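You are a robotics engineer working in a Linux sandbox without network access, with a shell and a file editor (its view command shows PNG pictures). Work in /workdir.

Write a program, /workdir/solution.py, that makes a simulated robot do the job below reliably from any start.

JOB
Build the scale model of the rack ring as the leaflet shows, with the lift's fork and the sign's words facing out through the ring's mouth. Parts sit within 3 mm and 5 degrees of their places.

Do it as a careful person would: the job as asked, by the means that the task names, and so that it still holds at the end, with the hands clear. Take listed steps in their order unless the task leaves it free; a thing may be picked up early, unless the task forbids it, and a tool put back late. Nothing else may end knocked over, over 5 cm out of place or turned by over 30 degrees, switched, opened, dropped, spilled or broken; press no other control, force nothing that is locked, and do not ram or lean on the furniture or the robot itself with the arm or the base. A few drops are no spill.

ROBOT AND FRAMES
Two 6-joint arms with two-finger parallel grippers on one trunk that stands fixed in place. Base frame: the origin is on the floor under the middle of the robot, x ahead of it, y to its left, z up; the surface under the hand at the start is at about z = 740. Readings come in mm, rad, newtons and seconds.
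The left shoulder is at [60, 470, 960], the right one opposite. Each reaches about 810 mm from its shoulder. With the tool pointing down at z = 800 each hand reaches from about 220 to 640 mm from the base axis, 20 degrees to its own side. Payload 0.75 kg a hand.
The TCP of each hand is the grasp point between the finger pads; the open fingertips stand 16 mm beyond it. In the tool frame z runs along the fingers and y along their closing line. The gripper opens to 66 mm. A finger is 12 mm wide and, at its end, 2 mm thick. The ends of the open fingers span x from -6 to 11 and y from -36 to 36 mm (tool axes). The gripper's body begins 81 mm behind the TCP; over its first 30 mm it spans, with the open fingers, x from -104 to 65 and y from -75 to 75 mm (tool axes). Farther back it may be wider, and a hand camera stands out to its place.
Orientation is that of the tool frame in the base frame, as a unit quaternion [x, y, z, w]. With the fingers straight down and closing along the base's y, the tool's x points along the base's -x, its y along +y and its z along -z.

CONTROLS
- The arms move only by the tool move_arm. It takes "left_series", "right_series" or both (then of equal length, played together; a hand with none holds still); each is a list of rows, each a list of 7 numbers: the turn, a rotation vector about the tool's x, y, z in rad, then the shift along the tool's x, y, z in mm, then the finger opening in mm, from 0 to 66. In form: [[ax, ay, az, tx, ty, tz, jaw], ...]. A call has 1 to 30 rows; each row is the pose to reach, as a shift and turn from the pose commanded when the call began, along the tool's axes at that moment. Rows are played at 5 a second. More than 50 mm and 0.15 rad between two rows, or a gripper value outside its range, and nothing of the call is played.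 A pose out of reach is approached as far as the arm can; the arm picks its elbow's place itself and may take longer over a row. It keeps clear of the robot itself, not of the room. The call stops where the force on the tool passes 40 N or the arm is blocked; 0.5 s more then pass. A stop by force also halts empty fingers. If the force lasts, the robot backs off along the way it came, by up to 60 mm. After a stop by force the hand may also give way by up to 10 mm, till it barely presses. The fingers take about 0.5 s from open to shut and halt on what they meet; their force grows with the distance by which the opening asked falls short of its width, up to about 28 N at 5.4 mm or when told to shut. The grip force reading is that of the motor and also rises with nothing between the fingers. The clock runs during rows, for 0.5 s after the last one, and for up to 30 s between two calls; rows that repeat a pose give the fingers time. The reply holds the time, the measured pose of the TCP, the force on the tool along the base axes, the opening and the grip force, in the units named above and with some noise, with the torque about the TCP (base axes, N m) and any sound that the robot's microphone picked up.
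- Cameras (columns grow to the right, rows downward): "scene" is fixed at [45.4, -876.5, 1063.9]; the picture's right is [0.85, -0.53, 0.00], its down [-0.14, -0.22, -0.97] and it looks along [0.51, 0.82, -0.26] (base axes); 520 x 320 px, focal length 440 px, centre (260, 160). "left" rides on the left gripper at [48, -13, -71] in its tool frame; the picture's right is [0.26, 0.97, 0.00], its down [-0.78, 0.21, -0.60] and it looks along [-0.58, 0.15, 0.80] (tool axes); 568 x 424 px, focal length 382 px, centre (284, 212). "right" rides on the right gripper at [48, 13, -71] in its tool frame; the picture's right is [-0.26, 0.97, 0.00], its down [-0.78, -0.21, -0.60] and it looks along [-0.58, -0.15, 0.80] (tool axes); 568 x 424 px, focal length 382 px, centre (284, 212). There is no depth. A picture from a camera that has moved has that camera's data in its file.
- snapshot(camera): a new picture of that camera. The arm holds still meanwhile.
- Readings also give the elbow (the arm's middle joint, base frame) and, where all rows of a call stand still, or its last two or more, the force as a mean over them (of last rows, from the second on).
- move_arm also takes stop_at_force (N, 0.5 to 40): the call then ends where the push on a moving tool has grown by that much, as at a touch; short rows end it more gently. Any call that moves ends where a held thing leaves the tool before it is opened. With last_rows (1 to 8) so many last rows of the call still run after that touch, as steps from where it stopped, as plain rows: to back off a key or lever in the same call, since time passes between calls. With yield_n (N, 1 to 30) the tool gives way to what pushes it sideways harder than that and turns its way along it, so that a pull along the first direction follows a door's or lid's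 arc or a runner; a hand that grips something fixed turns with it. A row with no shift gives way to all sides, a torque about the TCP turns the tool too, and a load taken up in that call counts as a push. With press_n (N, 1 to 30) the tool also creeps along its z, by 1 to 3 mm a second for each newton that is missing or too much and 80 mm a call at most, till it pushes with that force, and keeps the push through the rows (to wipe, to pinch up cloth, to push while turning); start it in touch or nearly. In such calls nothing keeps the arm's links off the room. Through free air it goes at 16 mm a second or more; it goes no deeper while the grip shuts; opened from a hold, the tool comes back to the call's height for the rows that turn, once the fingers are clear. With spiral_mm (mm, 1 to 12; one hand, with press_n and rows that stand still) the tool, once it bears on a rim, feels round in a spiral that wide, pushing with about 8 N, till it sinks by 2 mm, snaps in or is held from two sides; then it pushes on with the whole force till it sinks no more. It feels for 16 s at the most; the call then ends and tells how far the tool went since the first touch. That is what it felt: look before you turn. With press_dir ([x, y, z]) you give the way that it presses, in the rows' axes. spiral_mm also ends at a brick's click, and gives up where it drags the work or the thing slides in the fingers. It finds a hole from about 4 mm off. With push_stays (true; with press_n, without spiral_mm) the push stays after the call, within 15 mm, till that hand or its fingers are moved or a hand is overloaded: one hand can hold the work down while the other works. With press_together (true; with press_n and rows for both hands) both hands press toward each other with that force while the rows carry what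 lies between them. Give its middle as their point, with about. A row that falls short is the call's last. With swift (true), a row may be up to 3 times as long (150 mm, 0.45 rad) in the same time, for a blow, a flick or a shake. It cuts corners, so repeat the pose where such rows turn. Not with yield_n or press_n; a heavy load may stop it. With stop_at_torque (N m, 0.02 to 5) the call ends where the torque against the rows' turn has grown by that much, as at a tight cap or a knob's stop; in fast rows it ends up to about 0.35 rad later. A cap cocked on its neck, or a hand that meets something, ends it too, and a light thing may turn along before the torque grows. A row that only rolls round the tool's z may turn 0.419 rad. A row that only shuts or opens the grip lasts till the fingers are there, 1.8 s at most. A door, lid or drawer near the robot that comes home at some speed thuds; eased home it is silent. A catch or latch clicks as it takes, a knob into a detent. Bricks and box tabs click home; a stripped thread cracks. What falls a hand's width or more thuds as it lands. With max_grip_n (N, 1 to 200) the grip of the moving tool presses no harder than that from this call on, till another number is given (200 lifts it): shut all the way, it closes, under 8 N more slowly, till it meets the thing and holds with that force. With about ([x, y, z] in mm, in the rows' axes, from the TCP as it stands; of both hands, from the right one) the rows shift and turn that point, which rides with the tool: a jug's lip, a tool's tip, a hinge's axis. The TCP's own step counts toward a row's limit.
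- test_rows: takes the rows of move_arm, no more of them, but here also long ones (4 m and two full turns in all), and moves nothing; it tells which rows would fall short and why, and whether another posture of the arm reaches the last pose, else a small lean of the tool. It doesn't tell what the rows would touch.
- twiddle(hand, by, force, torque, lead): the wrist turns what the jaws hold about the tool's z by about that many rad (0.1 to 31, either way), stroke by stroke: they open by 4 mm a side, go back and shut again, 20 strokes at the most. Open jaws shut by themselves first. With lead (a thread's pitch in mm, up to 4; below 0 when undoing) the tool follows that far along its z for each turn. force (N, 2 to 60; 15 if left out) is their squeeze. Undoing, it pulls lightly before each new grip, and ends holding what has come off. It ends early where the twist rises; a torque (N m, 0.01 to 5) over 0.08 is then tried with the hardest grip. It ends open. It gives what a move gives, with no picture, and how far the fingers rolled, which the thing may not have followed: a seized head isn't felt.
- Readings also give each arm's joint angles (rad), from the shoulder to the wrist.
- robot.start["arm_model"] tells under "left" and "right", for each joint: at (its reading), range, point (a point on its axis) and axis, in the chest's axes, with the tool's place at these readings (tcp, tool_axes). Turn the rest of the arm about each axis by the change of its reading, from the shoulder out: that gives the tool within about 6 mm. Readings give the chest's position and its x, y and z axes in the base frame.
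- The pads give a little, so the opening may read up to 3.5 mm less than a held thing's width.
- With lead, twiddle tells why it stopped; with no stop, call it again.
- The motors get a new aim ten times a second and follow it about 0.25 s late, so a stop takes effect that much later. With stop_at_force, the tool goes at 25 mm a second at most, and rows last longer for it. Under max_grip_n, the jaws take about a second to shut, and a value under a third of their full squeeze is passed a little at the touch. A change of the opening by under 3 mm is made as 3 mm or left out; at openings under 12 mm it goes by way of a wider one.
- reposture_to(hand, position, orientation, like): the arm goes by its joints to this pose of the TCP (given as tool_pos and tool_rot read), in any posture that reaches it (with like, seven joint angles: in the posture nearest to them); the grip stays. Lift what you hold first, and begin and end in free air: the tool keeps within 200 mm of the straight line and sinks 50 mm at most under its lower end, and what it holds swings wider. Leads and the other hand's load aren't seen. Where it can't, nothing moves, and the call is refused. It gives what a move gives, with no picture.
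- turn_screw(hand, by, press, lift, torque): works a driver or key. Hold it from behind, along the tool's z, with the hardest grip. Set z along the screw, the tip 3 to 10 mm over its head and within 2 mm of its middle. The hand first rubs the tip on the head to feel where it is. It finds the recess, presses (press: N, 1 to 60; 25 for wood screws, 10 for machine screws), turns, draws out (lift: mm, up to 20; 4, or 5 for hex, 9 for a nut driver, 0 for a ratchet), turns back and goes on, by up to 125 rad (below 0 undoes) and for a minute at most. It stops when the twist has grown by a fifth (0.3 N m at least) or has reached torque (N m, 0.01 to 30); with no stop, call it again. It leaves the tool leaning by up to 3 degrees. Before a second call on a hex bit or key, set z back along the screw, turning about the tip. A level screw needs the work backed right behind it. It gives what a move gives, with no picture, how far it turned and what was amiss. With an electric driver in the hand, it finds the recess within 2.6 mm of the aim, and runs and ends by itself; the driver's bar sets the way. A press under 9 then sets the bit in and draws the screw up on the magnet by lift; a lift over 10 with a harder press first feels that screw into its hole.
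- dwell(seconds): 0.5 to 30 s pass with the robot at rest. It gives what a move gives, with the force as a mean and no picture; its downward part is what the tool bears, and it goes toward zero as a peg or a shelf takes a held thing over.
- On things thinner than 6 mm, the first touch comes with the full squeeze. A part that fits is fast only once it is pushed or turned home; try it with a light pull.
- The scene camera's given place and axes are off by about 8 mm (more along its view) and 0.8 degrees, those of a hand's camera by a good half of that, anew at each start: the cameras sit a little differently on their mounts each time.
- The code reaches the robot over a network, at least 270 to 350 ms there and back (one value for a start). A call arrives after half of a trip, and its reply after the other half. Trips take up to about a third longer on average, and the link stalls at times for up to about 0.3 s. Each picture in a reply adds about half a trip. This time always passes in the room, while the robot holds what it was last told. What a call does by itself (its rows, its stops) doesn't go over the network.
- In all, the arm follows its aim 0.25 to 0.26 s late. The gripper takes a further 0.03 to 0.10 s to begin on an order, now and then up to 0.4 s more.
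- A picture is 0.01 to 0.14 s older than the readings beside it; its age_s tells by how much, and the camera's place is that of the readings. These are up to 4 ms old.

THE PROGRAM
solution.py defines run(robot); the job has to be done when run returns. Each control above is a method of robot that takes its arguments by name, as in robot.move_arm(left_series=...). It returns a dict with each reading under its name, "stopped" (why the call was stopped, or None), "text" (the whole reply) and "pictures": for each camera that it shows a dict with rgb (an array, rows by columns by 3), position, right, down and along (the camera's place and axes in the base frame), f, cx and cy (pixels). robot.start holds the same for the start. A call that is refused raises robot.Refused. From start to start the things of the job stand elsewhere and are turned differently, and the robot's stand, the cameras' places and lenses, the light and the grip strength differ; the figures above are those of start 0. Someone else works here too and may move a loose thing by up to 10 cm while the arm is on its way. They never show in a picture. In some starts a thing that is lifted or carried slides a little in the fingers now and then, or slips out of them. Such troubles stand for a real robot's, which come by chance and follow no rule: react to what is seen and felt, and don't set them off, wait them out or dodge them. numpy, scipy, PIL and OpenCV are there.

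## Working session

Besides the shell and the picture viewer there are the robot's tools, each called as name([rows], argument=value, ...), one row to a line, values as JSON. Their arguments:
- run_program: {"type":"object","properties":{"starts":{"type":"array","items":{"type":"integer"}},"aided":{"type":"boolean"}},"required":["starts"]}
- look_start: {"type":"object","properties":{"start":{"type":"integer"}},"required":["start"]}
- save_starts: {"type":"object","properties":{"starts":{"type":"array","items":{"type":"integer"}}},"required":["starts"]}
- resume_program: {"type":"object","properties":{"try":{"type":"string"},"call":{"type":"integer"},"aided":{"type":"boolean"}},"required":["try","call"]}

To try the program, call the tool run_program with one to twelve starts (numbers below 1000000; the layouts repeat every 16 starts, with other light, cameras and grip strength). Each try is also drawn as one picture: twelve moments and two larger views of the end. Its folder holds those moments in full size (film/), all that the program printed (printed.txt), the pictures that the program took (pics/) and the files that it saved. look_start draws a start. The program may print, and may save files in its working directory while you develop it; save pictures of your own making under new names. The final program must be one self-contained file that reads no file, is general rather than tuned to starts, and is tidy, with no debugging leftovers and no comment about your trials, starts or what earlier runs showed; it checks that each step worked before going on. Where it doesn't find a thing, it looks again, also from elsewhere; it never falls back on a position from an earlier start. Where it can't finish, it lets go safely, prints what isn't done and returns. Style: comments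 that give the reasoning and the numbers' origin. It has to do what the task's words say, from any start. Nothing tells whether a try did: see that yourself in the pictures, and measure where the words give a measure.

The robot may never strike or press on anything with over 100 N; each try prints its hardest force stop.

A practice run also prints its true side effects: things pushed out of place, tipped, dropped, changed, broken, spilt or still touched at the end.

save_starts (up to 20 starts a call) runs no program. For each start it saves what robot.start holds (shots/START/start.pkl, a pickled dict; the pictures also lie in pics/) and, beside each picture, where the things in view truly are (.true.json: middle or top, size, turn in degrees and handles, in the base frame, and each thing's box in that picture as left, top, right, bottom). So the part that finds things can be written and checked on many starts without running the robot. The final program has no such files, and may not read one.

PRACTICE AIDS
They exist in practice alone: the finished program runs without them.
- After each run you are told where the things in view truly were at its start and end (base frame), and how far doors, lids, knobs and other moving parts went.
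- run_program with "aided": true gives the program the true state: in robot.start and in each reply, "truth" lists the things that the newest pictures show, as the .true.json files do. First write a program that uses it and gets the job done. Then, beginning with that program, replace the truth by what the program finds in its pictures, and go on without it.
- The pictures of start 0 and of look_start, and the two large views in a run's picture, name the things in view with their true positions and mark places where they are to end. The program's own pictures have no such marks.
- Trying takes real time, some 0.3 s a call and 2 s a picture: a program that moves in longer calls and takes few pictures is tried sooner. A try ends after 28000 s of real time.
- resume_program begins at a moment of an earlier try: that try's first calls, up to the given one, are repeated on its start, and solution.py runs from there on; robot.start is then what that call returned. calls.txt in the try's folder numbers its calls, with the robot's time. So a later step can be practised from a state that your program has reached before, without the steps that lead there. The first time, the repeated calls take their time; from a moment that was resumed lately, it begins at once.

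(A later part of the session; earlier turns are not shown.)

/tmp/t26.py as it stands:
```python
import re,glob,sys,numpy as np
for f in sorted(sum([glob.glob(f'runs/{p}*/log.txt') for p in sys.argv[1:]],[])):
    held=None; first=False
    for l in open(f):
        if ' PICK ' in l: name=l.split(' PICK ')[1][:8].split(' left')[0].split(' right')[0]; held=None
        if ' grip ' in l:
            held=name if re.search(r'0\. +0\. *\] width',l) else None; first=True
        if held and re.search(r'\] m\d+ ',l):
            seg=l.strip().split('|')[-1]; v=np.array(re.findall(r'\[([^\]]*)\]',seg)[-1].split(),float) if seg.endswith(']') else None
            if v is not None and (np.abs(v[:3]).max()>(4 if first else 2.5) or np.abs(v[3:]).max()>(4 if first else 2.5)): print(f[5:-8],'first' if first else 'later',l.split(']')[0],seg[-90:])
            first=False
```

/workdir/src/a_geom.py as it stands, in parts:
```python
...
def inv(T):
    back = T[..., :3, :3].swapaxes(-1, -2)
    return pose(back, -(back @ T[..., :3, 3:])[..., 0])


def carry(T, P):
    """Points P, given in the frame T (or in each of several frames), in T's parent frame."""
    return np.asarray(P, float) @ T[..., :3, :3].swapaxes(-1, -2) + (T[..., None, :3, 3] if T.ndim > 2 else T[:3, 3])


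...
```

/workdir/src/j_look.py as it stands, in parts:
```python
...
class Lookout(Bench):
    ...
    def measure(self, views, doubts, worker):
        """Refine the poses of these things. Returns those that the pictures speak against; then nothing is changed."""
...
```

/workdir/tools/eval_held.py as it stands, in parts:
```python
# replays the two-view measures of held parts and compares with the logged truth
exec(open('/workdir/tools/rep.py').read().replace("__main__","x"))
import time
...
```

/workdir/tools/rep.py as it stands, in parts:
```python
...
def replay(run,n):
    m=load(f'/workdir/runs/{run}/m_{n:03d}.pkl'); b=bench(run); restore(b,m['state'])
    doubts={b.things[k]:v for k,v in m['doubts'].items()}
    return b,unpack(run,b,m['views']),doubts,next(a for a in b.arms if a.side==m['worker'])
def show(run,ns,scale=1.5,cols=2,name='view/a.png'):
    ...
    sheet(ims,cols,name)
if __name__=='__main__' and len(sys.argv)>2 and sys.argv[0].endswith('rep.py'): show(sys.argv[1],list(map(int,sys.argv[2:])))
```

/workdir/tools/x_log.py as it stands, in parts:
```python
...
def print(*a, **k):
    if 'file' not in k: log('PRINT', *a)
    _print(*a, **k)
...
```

```bash
cd /workdir; export OMP_NUM_THREADS=1 OPENBLAS_NUM_THREADS=1; python /tmp/t26.py 033 | cut -c1-200 | head -30; awk '/STOPPED/{f=1} f' runs/033_start24/log.txt | grep -v "^left\|^right" | cut -c1-220 | head -16; python - <<'EOF'
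exec(open('/workdir/tools/rep.py').read().replace("__main__","x"))
show('033_start24',[59,60],1.3)
b,views,doubts,w=replay('033_start24',60)
for k in range(2):
    print(carry(inv(w.hold),[[-1.17,11.6,14.85],[8.84,11.6,14.85],[-1.17,-11.6,14.85],[8.84,-11.6,14.85]]).round(1).tolist()); b.measure(views,doubts,w)
EOF
```

```text
033_start24 first [547 891s [547 891s] m60  plain ra 125/0.84 [ 1.22  1.12  5.86  2.3   2.46 -1.  ]
033_start28 later [403 697s  plain ra 145/0.63 118/0.84 [-1.16  1.39 -0.12 -2.67 -2.19 -0.93]
033_start31 later [522 894s  plain ra 130/0.86 [ 2.07  0.57  0.41 -0.87  3.89 -1.57]
[550 914s] STOPPED move_arm clock: 913.7
[551 915s] PRINT Trouble: the left arm was stopped: stopped in row 30 (left hand): the held thing left the tool; the commanded pose is now the measured one.
[552 922s]   travel left to [ 329.37  398.46 1011.22] miss [-0.21 -0.13 -0.11 -0.63 -1.04  1.22] width 0.0
[553 925s]   travel right to [ 324.67 -134.16  975.78] miss [-0.68  0.08  0.18 -1.01  0.55 -1.85] width 65.5
[556 929s]   travel right to [ 296.39 -126.71  978.63] miss [-0.48 -0.06  0.14  0.8  -0.11 -1.88] width 65.5
[559 934s]   travel right to [ 330.21 -399.78 1010.85] miss [-0.67 -0.02 -0.12  0.21 -0.28  0.85] width 65.5
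[560 936s]   travel left to [ 321.04  219.99 1001.86] miss [-0.08  0.14  0.16 -0.32 -0.5  -0.72] width 65.9
[563 941s]   travel left to [ 266.62  170.21 1005.51] miss [-0.12 -0.35  0.06 -1.18 -0.34  1.53] width 65.9
[566 950s]   travel left to [ 328.73  400.86 1010.72] miss [-0.08 -0.07 -0.23 -1.27  1.36  0.72] width 65.9
[567 953s]   travel right to [344.61 -77.06 956.96] miss [-0.55  0.34 -0.05  0.03  0.27 -3.08] width 65.5
[570 959s]   travel right to [ 435.49   84.25 1034.01] miss [-0.16  0.09 -0.12  1.26  0.92 -1.21] width 65.5
[573 965s]   travel right to [ 330.31 -400.57 1011.25] miss [-0.39 -0.21 -0.09  0.31 -1.07  1.25] width 65.5
[574 970s]   travel left to [ 485.07  176.61 1013.83] miss [ 0.21  0.22  0.06 -0.09  0.41 -1.23] width 65.9
[577 974s]   travel left to [ 521.38  270.03 1009.33] miss [-0.13 -0.12  0.23  0.19  0.34 -0.06] width 65.9
[579 975s] ======== ADVANCE left
[579 975s] PRINT Trouble: no grasp brings the plain rack section 3 to its place.
[[-30.8, -10.8, 103.1], [-24.2, -8.5, 110.3], [-42.2, 9.0, 107.4], [-35.6, 11.2, 114.6]]
[[-31.8, -12.0, 103.2], [-25.1, -10.6, 110.6], [-41.2, 8.7, 107.7], [-34.5, 10.1, 115.0]]
```

View /workdir/view/a.png

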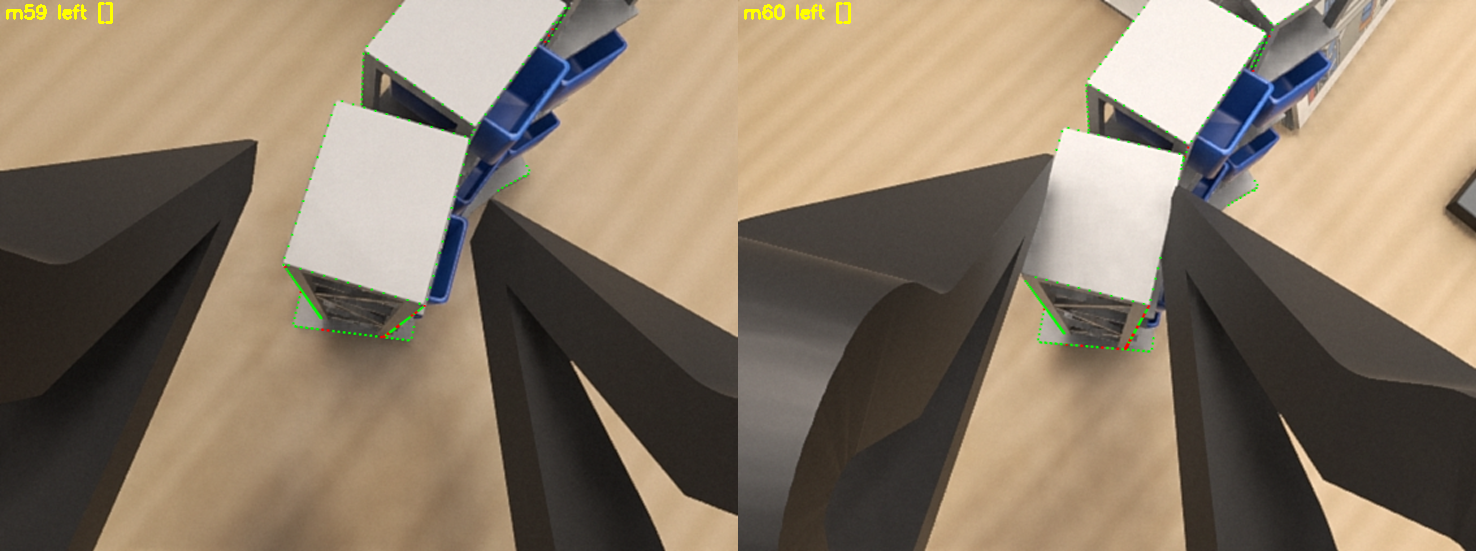

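```bash
cd /workdir; ls; wc -l src/*; cat tools/mk.sh; cat src/h_arm.py
```

```text
data
keep
pics
runs
shots
solution.py
src
start0
tools
view
    97 src/a_geom.py
    94 src/b_kin.py
   134 src/c_shape.py
   191 src/d_parts.py
   320 src/e_fit.py
    59 src/f_find.py
   184 src/g_world.py
   197 src/h_arm.py
   145 src/i_bench.py
   376 src/j_look.py
   143 src/k_plan.py
   376 src/l_build.py
  2316 total
#!/bin/bash
# builds solution.py from the sources, plus any extra files given
cd /workdir; cat src/*.py "$@" > solution.py; python -c "import ast;ast.parse(open('/workdir/solution.py').read())"
# ======================================================================================
# Driving a soft arm
# ======================================================================================

class Trouble(Exception):
    """A step that didn't work out."""


class GiveUp(Exception):
    """The job can't be finished."""


OPEN = 66.0
# Measured from readings against commands, per joint: the sag (rad per N m of weight), the lag that
# friction usually leaves (rad) and the most that it leaves in free air.
SAG = np.array([0, 2.7, 2.7, 9, 9, 0]) / 1000
USUAL_LAG = np.array([5.5, 11.5, 7.5, 3, 3.5, 4.5]) / 1000
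MOST_LAG = np.array([13, 21, 17, 14, 16, 24]) / 1000
BAND = np.array([5, 9, 7.5, 2.2, 1.7, 4.3]) / 1000  # the lag at which a joint follows a slow command
TOUCH = 4.5  # mm of commanded descent without progress that show contact; the arm gives about 1 mm per N
LEVER = 280.0  # mm that one rad of turn counts for, so that both row limits are met alike


def span(A, B):
    """How far apart tool poses are, in mm of shift or its worth in turn."""
    cosine = ((A[..., :3, :3] * B[..., :3, :3]).sum((-1, -2)) - 1) / 2
    return np.maximum(norm(A[..., :3, 3] - B[..., :3, 3]), LEVER * np.arccos(cosine.clip(-1, 1)))


def timed(side, Q, pace):
    """One posture per row along Q, at most pace mm apart, starting and ending gently."""
    T = forward(side, Q)
    steps = np.maximum(span(T[1:], T[:-1]), LEVER * np.abs(np.diff(Q, axis=0)).max(1) * 0.7) + 1e-6
    done = np.cumsum(steps) - steps / 2
    speed = np.minimum(pace, np.sqrt(2 * 14 * np.minimum(done, steps.sum() - done)))  # 14 mm per row squared
    clock = np.r_[0, np.cumsum(steps / speed)]
    ticks = np.linspace(0, clock[-1], int(np.ceil(clock[-1])) + 1)[1:]
    return np.stack([np.interp(ticks, clock, q) for q in Q.T], 1)


class Arm:
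    """Postures are true ones: the readings, corrected by the joints' offsets and the tilt of the arm's foot."""

    def __init__(self, robot, side):
        self.robot, self.side = robot, side
        self.offset, self.tilt, self.bias = np.zeros(6), np.zeros(2), np.zeros(6)
        self.load = self.hold = self.span = None  # the held Part, its pose in the tool's frame, and its width
        self.jaw, self.aim = OPEN, None  # as commanded
        self.trail = np.zeros(6)  # where each joint stands in its band of friction
        self.note(robot.start)
        self.lens = Picture(robot.start["pictures"][side])  # stands in for pictures yet to be taken
        self.mount = self.given_mount = inv(self.tool()) @ self.lens.given

    def note(self, reply):
        self.read, self.width = joints_read(self.side, reply), reply[self.side + "_width"]
        if self.load:
            self.load.T = self.tool() @ self.hold

    def stance(self):
        return shift(SHOULDER[self.side]) @ turn([*self.tilt, 0]) @ shift(-SHOULDER[self.side])

    def tool(self, read=None):
        return self.stance() @ forward(self.side, (self.read if read is None else read) + self.offset)

    def posture(self):
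        return inverse(self.side, self.tool())

    def reading_at(self, Q):
        return inverse(self.side, inv(self.stance()) @ forward(self.side, Q)) - self.offset

    def solve(self, T):
        Q = inverse(self.side, T)
        if np.min(slack(Q)) < -0.06:
            raise Trouble("the pose is out of reach")
        return Q

    def sag(self, q):
        return SAG * gravity(self.side, q) + self.bias

    def rest(self):
        """Put the command where the arm is. Rows are relative to it, and no reading tells it."""
        aim = self.read - self.sag(self.read)
        T = forward(self.side, aim)
        self.note(self.robot.reposture_to(hand=self.side, position=T[:3, 3], like=np.insert(aim, 2, 0),
                                          orientation=Rotation.from_matrix(T[:3, :3]).as_quat()))
        self.aim = aim

    def send(self, aims, jaws):
        """Play commanded postures as rows."""
        rows = [(self.aim, self.jaw)]
        for aim, jaw in zip(aims, np.broadcast_to(jaws, len(aims))):
            last = rows[-1][0]
            parts = 1 + int(span(forward(self.side, aim), forward(self.side, last)) / 41)
            rows += [(last + (aim - last) * (k + 1) / parts, float(jaw)) for k in range(parts)]
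        for batch in (rows[k:k + 30] for k in range(1, len(rows), 30)):
            moves = inv(forward(self.side, self.aim)) @ forward(self.side, np.array([aim for aim, _ in batch]))
            series = [[*rotvec(M[:3, :3]), *M[:3, 3], jaw] for M, (_, jaw) in zip(moves, batch)]
            reply = self.robot.move_arm(**{self.side + "_series": np.array(series)})
            self.aim, self.jaw = batch[-1]
            self.note(reply)
            if reply["stopped"] or "as far as the arm can" in reply["text"]:
                self.rest()
                raise Trouble(f"the {self.side} arm was stopped: {reply['stopped'] or 'out of reach'}")

    def lag(self):
        """How far each joint stands from where its command would put it without friction."""
        return self.read - self.aim - self.sag(self.read)

    def play(self, Q, jaw=None):
        """Run through postures. Each joint's command leads it by its sag and by its friction's lag."""
        lag = self.lag().clip(-MOST_LAG, MOST_LAG) * [1, 1, 1, 0, 0, 0]
        aims, start, anchor, way = [], self.read, self.read, np.zeros(6)
        for q in self.reading_at(Q):
            moves = np.abs(q - anchor) > 5e-4
            way, anchor = np.where(moves, np.sign(q - anchor), way), np.where(moves, q, anchor)
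            lag = np.where(moves, -way * USUAL_LAG, lag)
            aims.append(q - self.sag(q) - lag)
        self.send(aims, self.jaw if jaw is None else jaw)
        # Long moves show how far the middle of the friction band is from the sag as reckoned.
        self.bias += 0.15 * (self.lag() + way * USUAL_LAG).clip(-0.01, 0.01) * (np.abs(self.read - start) > 0.03)
        self.trail = self.lag().clip(-BAND, BAND)

    def line(self, T, start=None):
        """Postures along the straight way to a tool pose."""
        start = self.tool() if start is None else start
        d = gap(T, start)
        return self.solve(np.array([nudged(start, d * u) for u in np.linspace(0, 1, 3 + int(span(T, start) / 4))]))

    def glide(self, T, pace):
        """Straight to a tool pose; friction leaves it 1 to 3 mm off."""
        self.play(timed(self.side, self.line(T), pace))

    def slide(self, by):
        """Shift the command without turning it, and note where that leaves each joint in its band."""
        aim, read = self.aim, self.read
        self.send([inverse(self.side, shift(by) @ forward(self.side, aim))], self.jaw)
        asked, moved = self.aim - aim, self.read - read
        dragged = np.sign(asked) * moved > 6e-4
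        self.trail = np.where(dragged, -np.sign(asked) * BAND, (self.trail + moved - asked).clip(-BAND, BAND))

    def creep(self, point, by):
        """Move a point of the tool by a few mm; returns the move that is to be expected in free air.

        A turn of the command reaches the motors in jumps of about 0.01 rad, which jolt the wrist, so the command is
        only shifted. A joint follows once it trails at the edge of its band; the shift is sought that allows for that."""
        J, per_mm = jacobian(self.side, self.posture(), point)[3:], np.linalg.inv(jacobian(self.side, self.aim))[:, 3:]
        best, care = np.zeros(3), np.array([1, 1, 0.6])
        for size in (9, 3, 0.8):
            tried = best + size * grid(*[within(1, 0.2)] * 3)
            trails = self.trail - tried @ per_mm.T
            held = trails.clip(-BAND, BAND)
            moves = (held - trails) @ J.T
            doubt = 0.04 * norm((held - self.trail) * norm(J.T * care))  # crossing a band is never exact
            k = np.argmin(np.hypot(norm((moves - by) * care), doubt))
            best = tried[k]
        self.slide(best)
        return moves[k]

    def misses(self, frame, goal, gate):
        """How a frame that rides on the tool stands to a goal: the gap, the gap in gates, and the height over it.

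        gate: how far off it should pass at most, as three turns (degrees) and two shifts, in level axes with the goal's yaw."""
        miss = gap(goal, self.tool() @ frame)
        return miss, (miss.reshape(2, 3) @ rot(Z * yaw_of(goal))).ravel()[:5] / gate / [DEG, DEG, DEG, 1, 1], -miss[5]

    def poise(self, frame, goal, gate):
        """Stop 8 mm over the goal, coming from above, as joints that keep their direction follow best.

        Friction leaves the turns a little different each time, so it is repeated till they are within the gate."""
        for _ in range(5):
            self.glide(shift(16 * Z) @ goal @ inv(frame), 10)
            self.glide(shift(10 * Z) @ goal @ inv(frame), 4)
            self.slide(-2 * Z)
            if np.abs(self.misses(frame, goal, gate)[1][:3]).max() < 1:
                break

    def home_in(self, frame, goal, gate, depth):
        """Steer a poised frame down through its goal, and so many mm on. False if something stops it."""
        (miss, off, height), owed = self.misses(frame, goal, gate), 0.0
        for step in range(30):
            if height < 0.5 - depth:
                return True
            waits = norm(off[3:]) > 1 and height > 0.5 and step < 16
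            sink = np.clip(height - 2.5, 0.2, 1.5) if waits else np.clip(height + depth, 1.2, 3)
            due = -self.creep(frame[:3, 3], np.r_[miss[3:5] * (height > -1.5), -sink])[2]
            before, (miss, off, height) = height, self.misses(frame, goal, gate)
            owed = 0.0 if abs(before - height) > max(0.4 * due, 0.5) else owed + due - before + height
            if owed > TOUCH + 0.5:
                break
        return False

    def grip(self, jaws):
        """Work the fingers through these openings, with every joint's command mid-band so that nothing springs."""
        jaws = np.r_[self.jaw, np.clip(jaws, 0, OPEN)]
        self.send([self.read - self.sag(self.read)] * len(jaws), jaws)
```

```bash
cd /workdir; cat src/l_build.py
```

```text
# ======================================================================================
# Taking parts and putting them in their places
# ======================================================================================

GRASP_GATE = (2, 2, 2, 1.2, 1.2)
# Where a part comes down on the rim time after time, its aim is shifted by so many gates' widths.
FEELING_ROUND = ((0, 0), (0, 0), (0, 0), (0, 1.5), (0, -1.5), (1.5, 0), (-1.5, 0), (0, 3), (0, -3))


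class Builder(Planner):
    def __init__(self, robot):
        super().__init__(robot)
        self.suspects = []  # built-in things that a look has put in doubt
        self.sign_read = False

    def make_room(self, arm, poses):
        """Park the other arm if it is near these tool poses."""
        other = self.other(arm)
        if clearance(arm.side, arm.solve(poses), OPEN, [], other=self.balls(other), table=False).min() < MARGIN:
            self.park(other)

    # ---- Taking

    def pick(self, move):
        part, arm, width = move.part, move.arm, move.width
        expected, seated, views = part.T, bool(part.base), []

        def sighted(grasp):
            views.append(self.look(arm))
            if self.measure(views, {part: released(part) if seated else standing(part)}, arm):
                self.lose(part)
            if part.T is None or span(part.T @ grasp, expected @ grasp) > 25:
                raise Trouble(f"the {part.name} isn't where it was")
            return part.T @ grasp

        start = part.T @ move.grasp @ shift(-BACK_OFF * Z)
        self.make_room(arm, np.r_[way_down(part, part.T, seated) @ move.grasp, [start]])
        self.travel(arm, arm.solve(start), width + SPARE)
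        try:
            arm.glide(shift(5 * Z) @ sighted(move.grasp) @ shift(-24 * Z), 10)
            for grasp, width in part.ways_to_close(move.grasp, move.width):
                aim = shift(PINCH), sighted(grasp) @ shift(PINCH), GRASP_GATE
                arm.poise(*aim)
                if not arm.home_in(*aim, 0) and arm.misses(*aim)[2] > 2.5:  # nearer than that, it has met the table
                    raise Trouble(f"the fingers didn't get round the {part.name}")
                arm.grip([width + 6, width, width - 6, 0, 0])
                if max(width - 4.5, 0.7) < arm.width < width + 4:  # the pads give by up to 3.5 mm
                    break
                arm.grip([width, move.width + SPARE, move.width + SPARE])
                views.clear()
            else:
                raise Trouble(f"the fingers didn't close on the {part.name}")
        except Trouble:
            self.let_go(arm, width)
            raise
        hold = inv(arm.tool()) @ part.T
        arm.hold = shift(-Y * (hold @ grasp)[1, 3]) @ hold  # the fingers have centred it
        arm.load, arm.span, part.base = part, width, None
        for T in way_down(part, arm.tool() @ arm.hold, seated)[-2::-1]:
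            arm.glide(T @ inv(arm.hold), 9)
        self.inspect(arm, [arm], {}, GRIPPED)

    def inspect(self, arm, cameras, doubts, hold=HELD):
        """See how the load lies in the fingers now, and where these other things are."""
        part = arm.load
        for doubt in (hold, SLIPPED):
            views = [self.look(camera) for camera in cameras]
            if arm.width < 0.7:
                raise Trouble(f"the {part.name} has slipped out of the hand")
            amiss = self.measure(views, {**doubts, part: doubt}, arm)
            if not amiss:
                return
        self.suspects = [thing for thing in amiss if thing is not part]
        raise Trouble("not as expected: " + ", ".join(thing.name for thing in amiss))

    def let_go(self, arm, width):
        arm.load = None
        if arm.jaw < width:
            arm.grip([max(width - 3, 3), width + 3, width + SPARE, width + SPARE])
        arm.glide(arm.tool() @ shift(-BACK_OFF * Z), 12)

    # ---- Putting

    def seats(self, part):
        """A part's seat as the partner of each of its two tips gives it, standing as it truly does."""
        return [self.filled[name].T @ inv(seat_of(name)) @ seat_of(part.place) for name in (STEPS[part.place] * 2)[:2]]

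    def target(self, part, height=0.0):
        """The upright pose, so far above its seat, in which a part's two tips are in line with its partners."""
        depth, up = min(height, part.sink), self.board.T[:3, 2]
        tips = np.array([carry(seat, tip + depth * Z) for seat, tip in zip(self.seats(part), part.tips)]) + (height - depth) * Z
        across = unit(np.cross(up, tips[1] - tips[0]))
        R = np.c_[np.cross(across, up), across, up]
        return pose(R, tips.mean(0) - R @ part.tips.mean(0))

    def partners(self, part):
        return [self.filled[name] for name in STEPS[part.place] if name != "board"]

    def post_observer(self, arm, poses, doubts):
        """Bring the other hand's camera to where it will best show the held part against its partner."""
        part, observer = arm.load, self.other(arm)
        way = arm.solve(np.r_[poses @ inv(arm.hold), [poses[-1] @ inv(arm.hold) @ shift(-BACK_OFF * Z)]])
        for distance in ((140, 300), (300, 450)):
            Q = self.viewpoints(observer, carry(poses[-2], part.tips.mean(0)), distance, (10, 60), self.balls(arm, way), most=30)
            errors = []
            for q in Q:
                views = [View(self.arms, a, a.lens) for a in (arm, observer)]
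                for view in views:
                    view.reads = {arm: arm.reading_at(way[-3]), observer: observer.reading_at(q)}
                errors.append(self.foreseen_error(part, views, {**doubts, part: GRIPPED}))
            if self.look_from(observer, Q, 12 * np.array(errors)):
                return [observer]
        return []

    def foreseen_error(self, part, views, doubts):
        """How far (mm) such views would leave the part's tips in doubt against its partner."""
        scene = Scene(self, doubts)
        sights = scene.sights(views, doubts)
        index = free_vars(sights)
        H = block_diag(*(var.info for var in index))
        for s in sights:
            J, w = s.equations(index, 1.0, 0.6)
            H += J.T @ (w[:, None] * J)
        chain = scene.chain(part, views[0])
        tips, axes = np.repeat(carry(product(chain), part.tips), 3, 0), np.tile(np.diag([1, 1, 0.5]), (2, 1))
        L = leverage(chain, tips, axes, index) - leverage(scene.chains[self.filled[STEPS[part.place][0]]], tips, axes, index)
        return np.sqrt(np.trace(L @ np.linalg.solve(H, L.T)) / 2)

    def lower(self, arm, target):
        """Feel the load down its line, target(height), till it bears. Returns the height at which it does."""
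        part, owed, wound = arm.load, 0.0, np.zeros(2)

        def standing_at():
            tips = carry(part.T, part.tips.mean(0))
            above = tips[2] - carry(target(0), part.tips.mean(0))[2]
            return above, (carry(target(above), part.tips.mean(0)) - tips)[:2]

        height, miss = standing_at()
        for _ in range(40):
            # Its partner guides it, so a small miss is one of the estimate, and one that lasts isn't fought.
            step, aside = np.clip(height, 2, 5), unit(miss) * max(norm(miss) - 0.5, 0) * (norm(wound) < 4)
            arm.slide([*aside, -step])
            before, (height, miss) = (height, miss), standing_at()
            wound += aside - before[1] + miss
            owed = 0 if before[0] - height > max(0.5 * step, 0.7) else owed + step - before[0] + height
            if owed > (TOUCH if height < 2.5 else 2 * TOUCH) or height < -4:
                break
        return height

    def set_down(self, move):
        part, arm, spot = move.part, move.arm, move.spot
        if spot is None:
            raise Trouble("there is nowhere to set a part down")
        poses = way_down(part, spot, False)
        self.make_room(arm, poses @ inv(arm.hold))
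        self.travel(arm, arm.solve(poses[0] @ inv(arm.hold)))
        self.inspect(arm, [arm], {self.board: SURVEYED})
        arm.glide(shift(8 * Z) @ spot @ inv(arm.hold), 10)
        self.lower(arm, lambda height: shift(height * Z) @ spot)
        part.floor, part.T = spot[2, 3], flat(*part.T[:2, 3], spot[2, 3], yaw_of(part.T))
        self.let_go(arm, arm.span)

    def insert(self, arm, alike):
        part = arm.load
        arm.hold = arm.hold @ alike
        partners = self.partners(part)
        doubts = {self.board: SURVEYED, **{partner: partner.slop for partner in partners}}
        poses = way_down(part, self.board.T @ seat_of(part.place), True)
        self.make_room(arm, poses @ inv(arm.hold))
        self.travel(arm, arm.solve(poses[0] @ inv(arm.hold)))
        self.inspect(arm, [arm], {self.board: SURVEYED})
        cameras = self.post_observer(arm, poses, doubts) + [arm]
        inspect = functools.partial(self.inspect, arm, cameras, doubts)
        inspect()
        try:
            self.mate(arm, inspect)
        except Trouble:
            if arm.width > 0.7:
                arm.glide(shift(Z * (poses[0, 2, 3] - part.T[2, 3])) @ arm.tool(), 6)
            raise
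        self.filled[part.place], part.base = part, partners[0] if len(partners) == 1 else self.board
        part.move_to(part.T)
        self.suspects = partners + [part]
        self.let_go(arm, arm.span)
        if not self.verdict(self.suspects, [self.look(camera) for camera in cameras]):
            self.suspects = []

    def mate(self, arm, inspect):
        """Line the load up over its partners by sight, and feel it home."""
        part, target = arm.load, functools.partial(self.target, arm.load)
        middle = shift(part.tips.mean(0))
        for offset in part.entry[1:]:
            arm.glide(target(offset[2]) @ shift(*offset[:2], 0) @ inv(arm.hold), 8)
        inspect()
        for aside in FEELING_ROUND:
            def aim():
                return arm.hold @ middle, target(part.sink) @ middle @ shift(*(aside * part.gate[3:]), 0), part.gate

            for _ in range(2):
                arm.poise(*aim())
                inspect()
                if np.abs(arm.misses(*aim())[1][:3]).max() < 1.3:
                    break
            if part.name == "bin":  # pressing on the tray would tip the mast, so it is let go just above its floor
                if arm.home_in(*aim(), 0) or arm.misses(*aim())[2] < 1:
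                    return
            elif arm.home_in(*aim(), 2.5) and self.lower(arm, target) < 2.5:
                return
        raise Trouble(f"the {part.name} wouldn't go in")

    # ---- Checking

    def sits(self, part):
        """Whether a part is home on its partners. One that has caught on something stands 4 mm or more too high."""
        seats = self.seats(part)
        misses = np.array([carry(inv(seat) @ part.T, tip) - tip for seat, tip in zip(seats, part.tips)])
        return misses[:, 2].max() < 2 and norm(misses).max() < 3 and norm(gap(part.T, seats[0])[:3]) < 4.5 * DEG

    def verdict(self, things, views):
        """Those of the built-in things that these views don't show in their places."""
        parts = [thing for thing in things if thing is not self.board]
        doubts = {self.board: SURVEYED, **{part: released(part) for part in parts}}
        return self.measure(views, doubts, views[-1].arm) or [part for part in parts if not self.sits(part)]

    def review(self, things):
        """Look at built-in things from more and more sides. Those that stay wrong are taken off the books."""
        views, middle = [], np.mean([carry(thing.T, thing.shape.centre) for thing in things], 0)
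        for _ in range(3):
            for arm in [arm for arm in self.arms if not arm.load]:
                views += self.peek(arm, middle, (150, 280), (25, 70), views)
            if not views:
                raise Trouble("the model couldn't be looked at")
            wrong = self.verdict(things, views)
            if not wrong:
                return
        parts = [part for part in wrong if part is not self.board]
        if not parts:
            self.lose(self.board)
        for part in parts[::-1]:
            if not any(part.place in STEPS.get(place, ()) for place in self.filled):
                print(f"The {part.name} isn't in its place.")
                del self.filled[part.place]

    def lose(self, thing):
        """Forget a thing's pose, and that of all that it carries. It may have been moved by 10 cm."""
        was, height = carry(thing.T, thing.shape.centre), thing.shape.corners[:, 2].max() + DECK
        thing.T = thing.base = None
        for other in self.known():
            if other.base and other.base.T is None:
                other.T, height = None, 150
        self.lost[thing] = was, keep_out(circle(100 + thing.shape.radius, 12) + was[:2], height)
        self.sign_read &= thing.name != "sign"

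    def find_lost(self):
        """Search round the last known spot of each lost thing, and then ever farther."""
        for thing, (was, _) in list(self.lost.items()):
            views = []
            for reach in (130, 170, 300, 1000):
                area = np.clip(was[[0, 0, 1, 1]] + reach * np.array([-1, 1, -1, 1]), *np.reshape(TABLE_AREA, (2, 2)).repeat(2, 0).T)
                self.sweep(views, area, 2 if reach < 200 else 4)
                self.find_in_holder(views)
                for floor in (TABLE, TABLE + DECK):
                    if thing.T is None:
                        thing.floor = floor
                        self.search([thing], views, area + thing.shape.radius * np.array([-1, 1, -1, 1]))
                if thing.T is not None:
                    del self.lost[thing]
                    break
            else:
                raise GiveUp(f"the {thing.name} wasn't found")
        for thing in self.things.values():
            if thing.base:
                thing.T = thing.base.T @ thing.seat

    # ---- The job

    def choose(self, place):
        """The next move for a place; the plain sections are alike, so it takes the one that is easiest to bring."""
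        parts = [part for part in self.things.values() if isinstance(part, Part)]
        if not any(part.place == place for part in parts):
            name = "plain" if place in ("right", "back", "left") else place
            moves = []
            for part in [part for part in parts if part.place is None and part.name.startswith(name)]:
                part.place = place
                moves.append(self.plan(part))
                part.place = None
            cheapest(moves).part.place = place
        part = next(part for part in parts if part.place == place)
        move = self.plan(part)
        if move.cost == np.inf and not self.holder_of(part):
            move = cheapest(self.clearing(part))
        if move.cost == np.inf:
            raise Trouble(f"no grasp brings the {part.name} to its place")
        return move

    def advance(self, place):
        """Make one move toward filling a place."""
        self.empty_hands(but=place)
        if place == "sign" and not self.sign_read:
            self.read_sign()
            self.sign_read = True
        move = self.choose(place)
        if not self.holder_of(move.part):
            self.pick(move)
            move = self.plan(move.part) if move.part.place == place else move
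        if move.spot is not None:
            self.set_down(move)
        elif np.isfinite(move.cost):
            self.insert(move.arm, move.alike)

    def empty_hands(self, but="none"):
        for part in [arm.load for arm in self.arms if arm.load and arm.load.place != but]:
            self.set_down(self.aside(part, self.spots(part)))

    def take_stock(self):
        """Make sure of whatever has been lost or is in doubt."""
        for arm in self.arms:
            if arm.load and arm.width < 0.7:
                self.lose(arm.load)
                arm.load = None
        self.find_lost()
        if self.suspects:
            self.review(self.suspects)
            self.suspects = []
            self.find_lost()

    def approve(self):
        """Go over the finished model once more, as later work may have disturbed earlier work."""
        for places in (("mast", "fork", "bin"), ("right", "back", "left"), ("red", "green", "tie beam", "sign")):
            self.review([self.filled[place] for place in places])
        if "sign" in self.filled and not self.read_sign():
            del self.filled["sign"]

    def missing(self):
        return [place for place in STEPS if place not in self.filled]

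    def build(self):
        tries, troubles = collections.Counter(), 0
        while True:
            tries[len(self.missing())] += 1
            if max(tries.values()) > 14:
                raise GiveUp("it took too many tries")
            try:
                self.take_stock()
                if troubles % 4 == 3:  # the hold may be what is wrong
                    self.empty_hands()
                if self.missing():
                    self.advance(self.missing()[0])
                else:
                    self.approve()
                    if not self.missing():
                        return
                troubles = 0
            except (Trouble, self.robot.Refused) as trouble:
                print(f"Trouble: {trouble}.")
                troubles += 1

    def retire(self):
        """Set down whatever is still held, and take the hands away."""
        for step in [self.empty_hands] * 3 + [functools.partial(self.park, arm) for arm in self.arms * 2]:
            try:
                step()
            except (Trouble, self.robot.Refused) as trouble:
                print(f"Trouble: {trouble}.")


def run(robot):
    builder = Builder(robot)
    try:
        builder.survey()
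        builder.build()
        print("The model is built.")
    except (Trouble, GiveUp, robot.Refused) as reason:
        print(f"Gave up: {reason}. Not done: {', '.join(builder.missing()) or 'the last check'}.")
    builder.retire()
```

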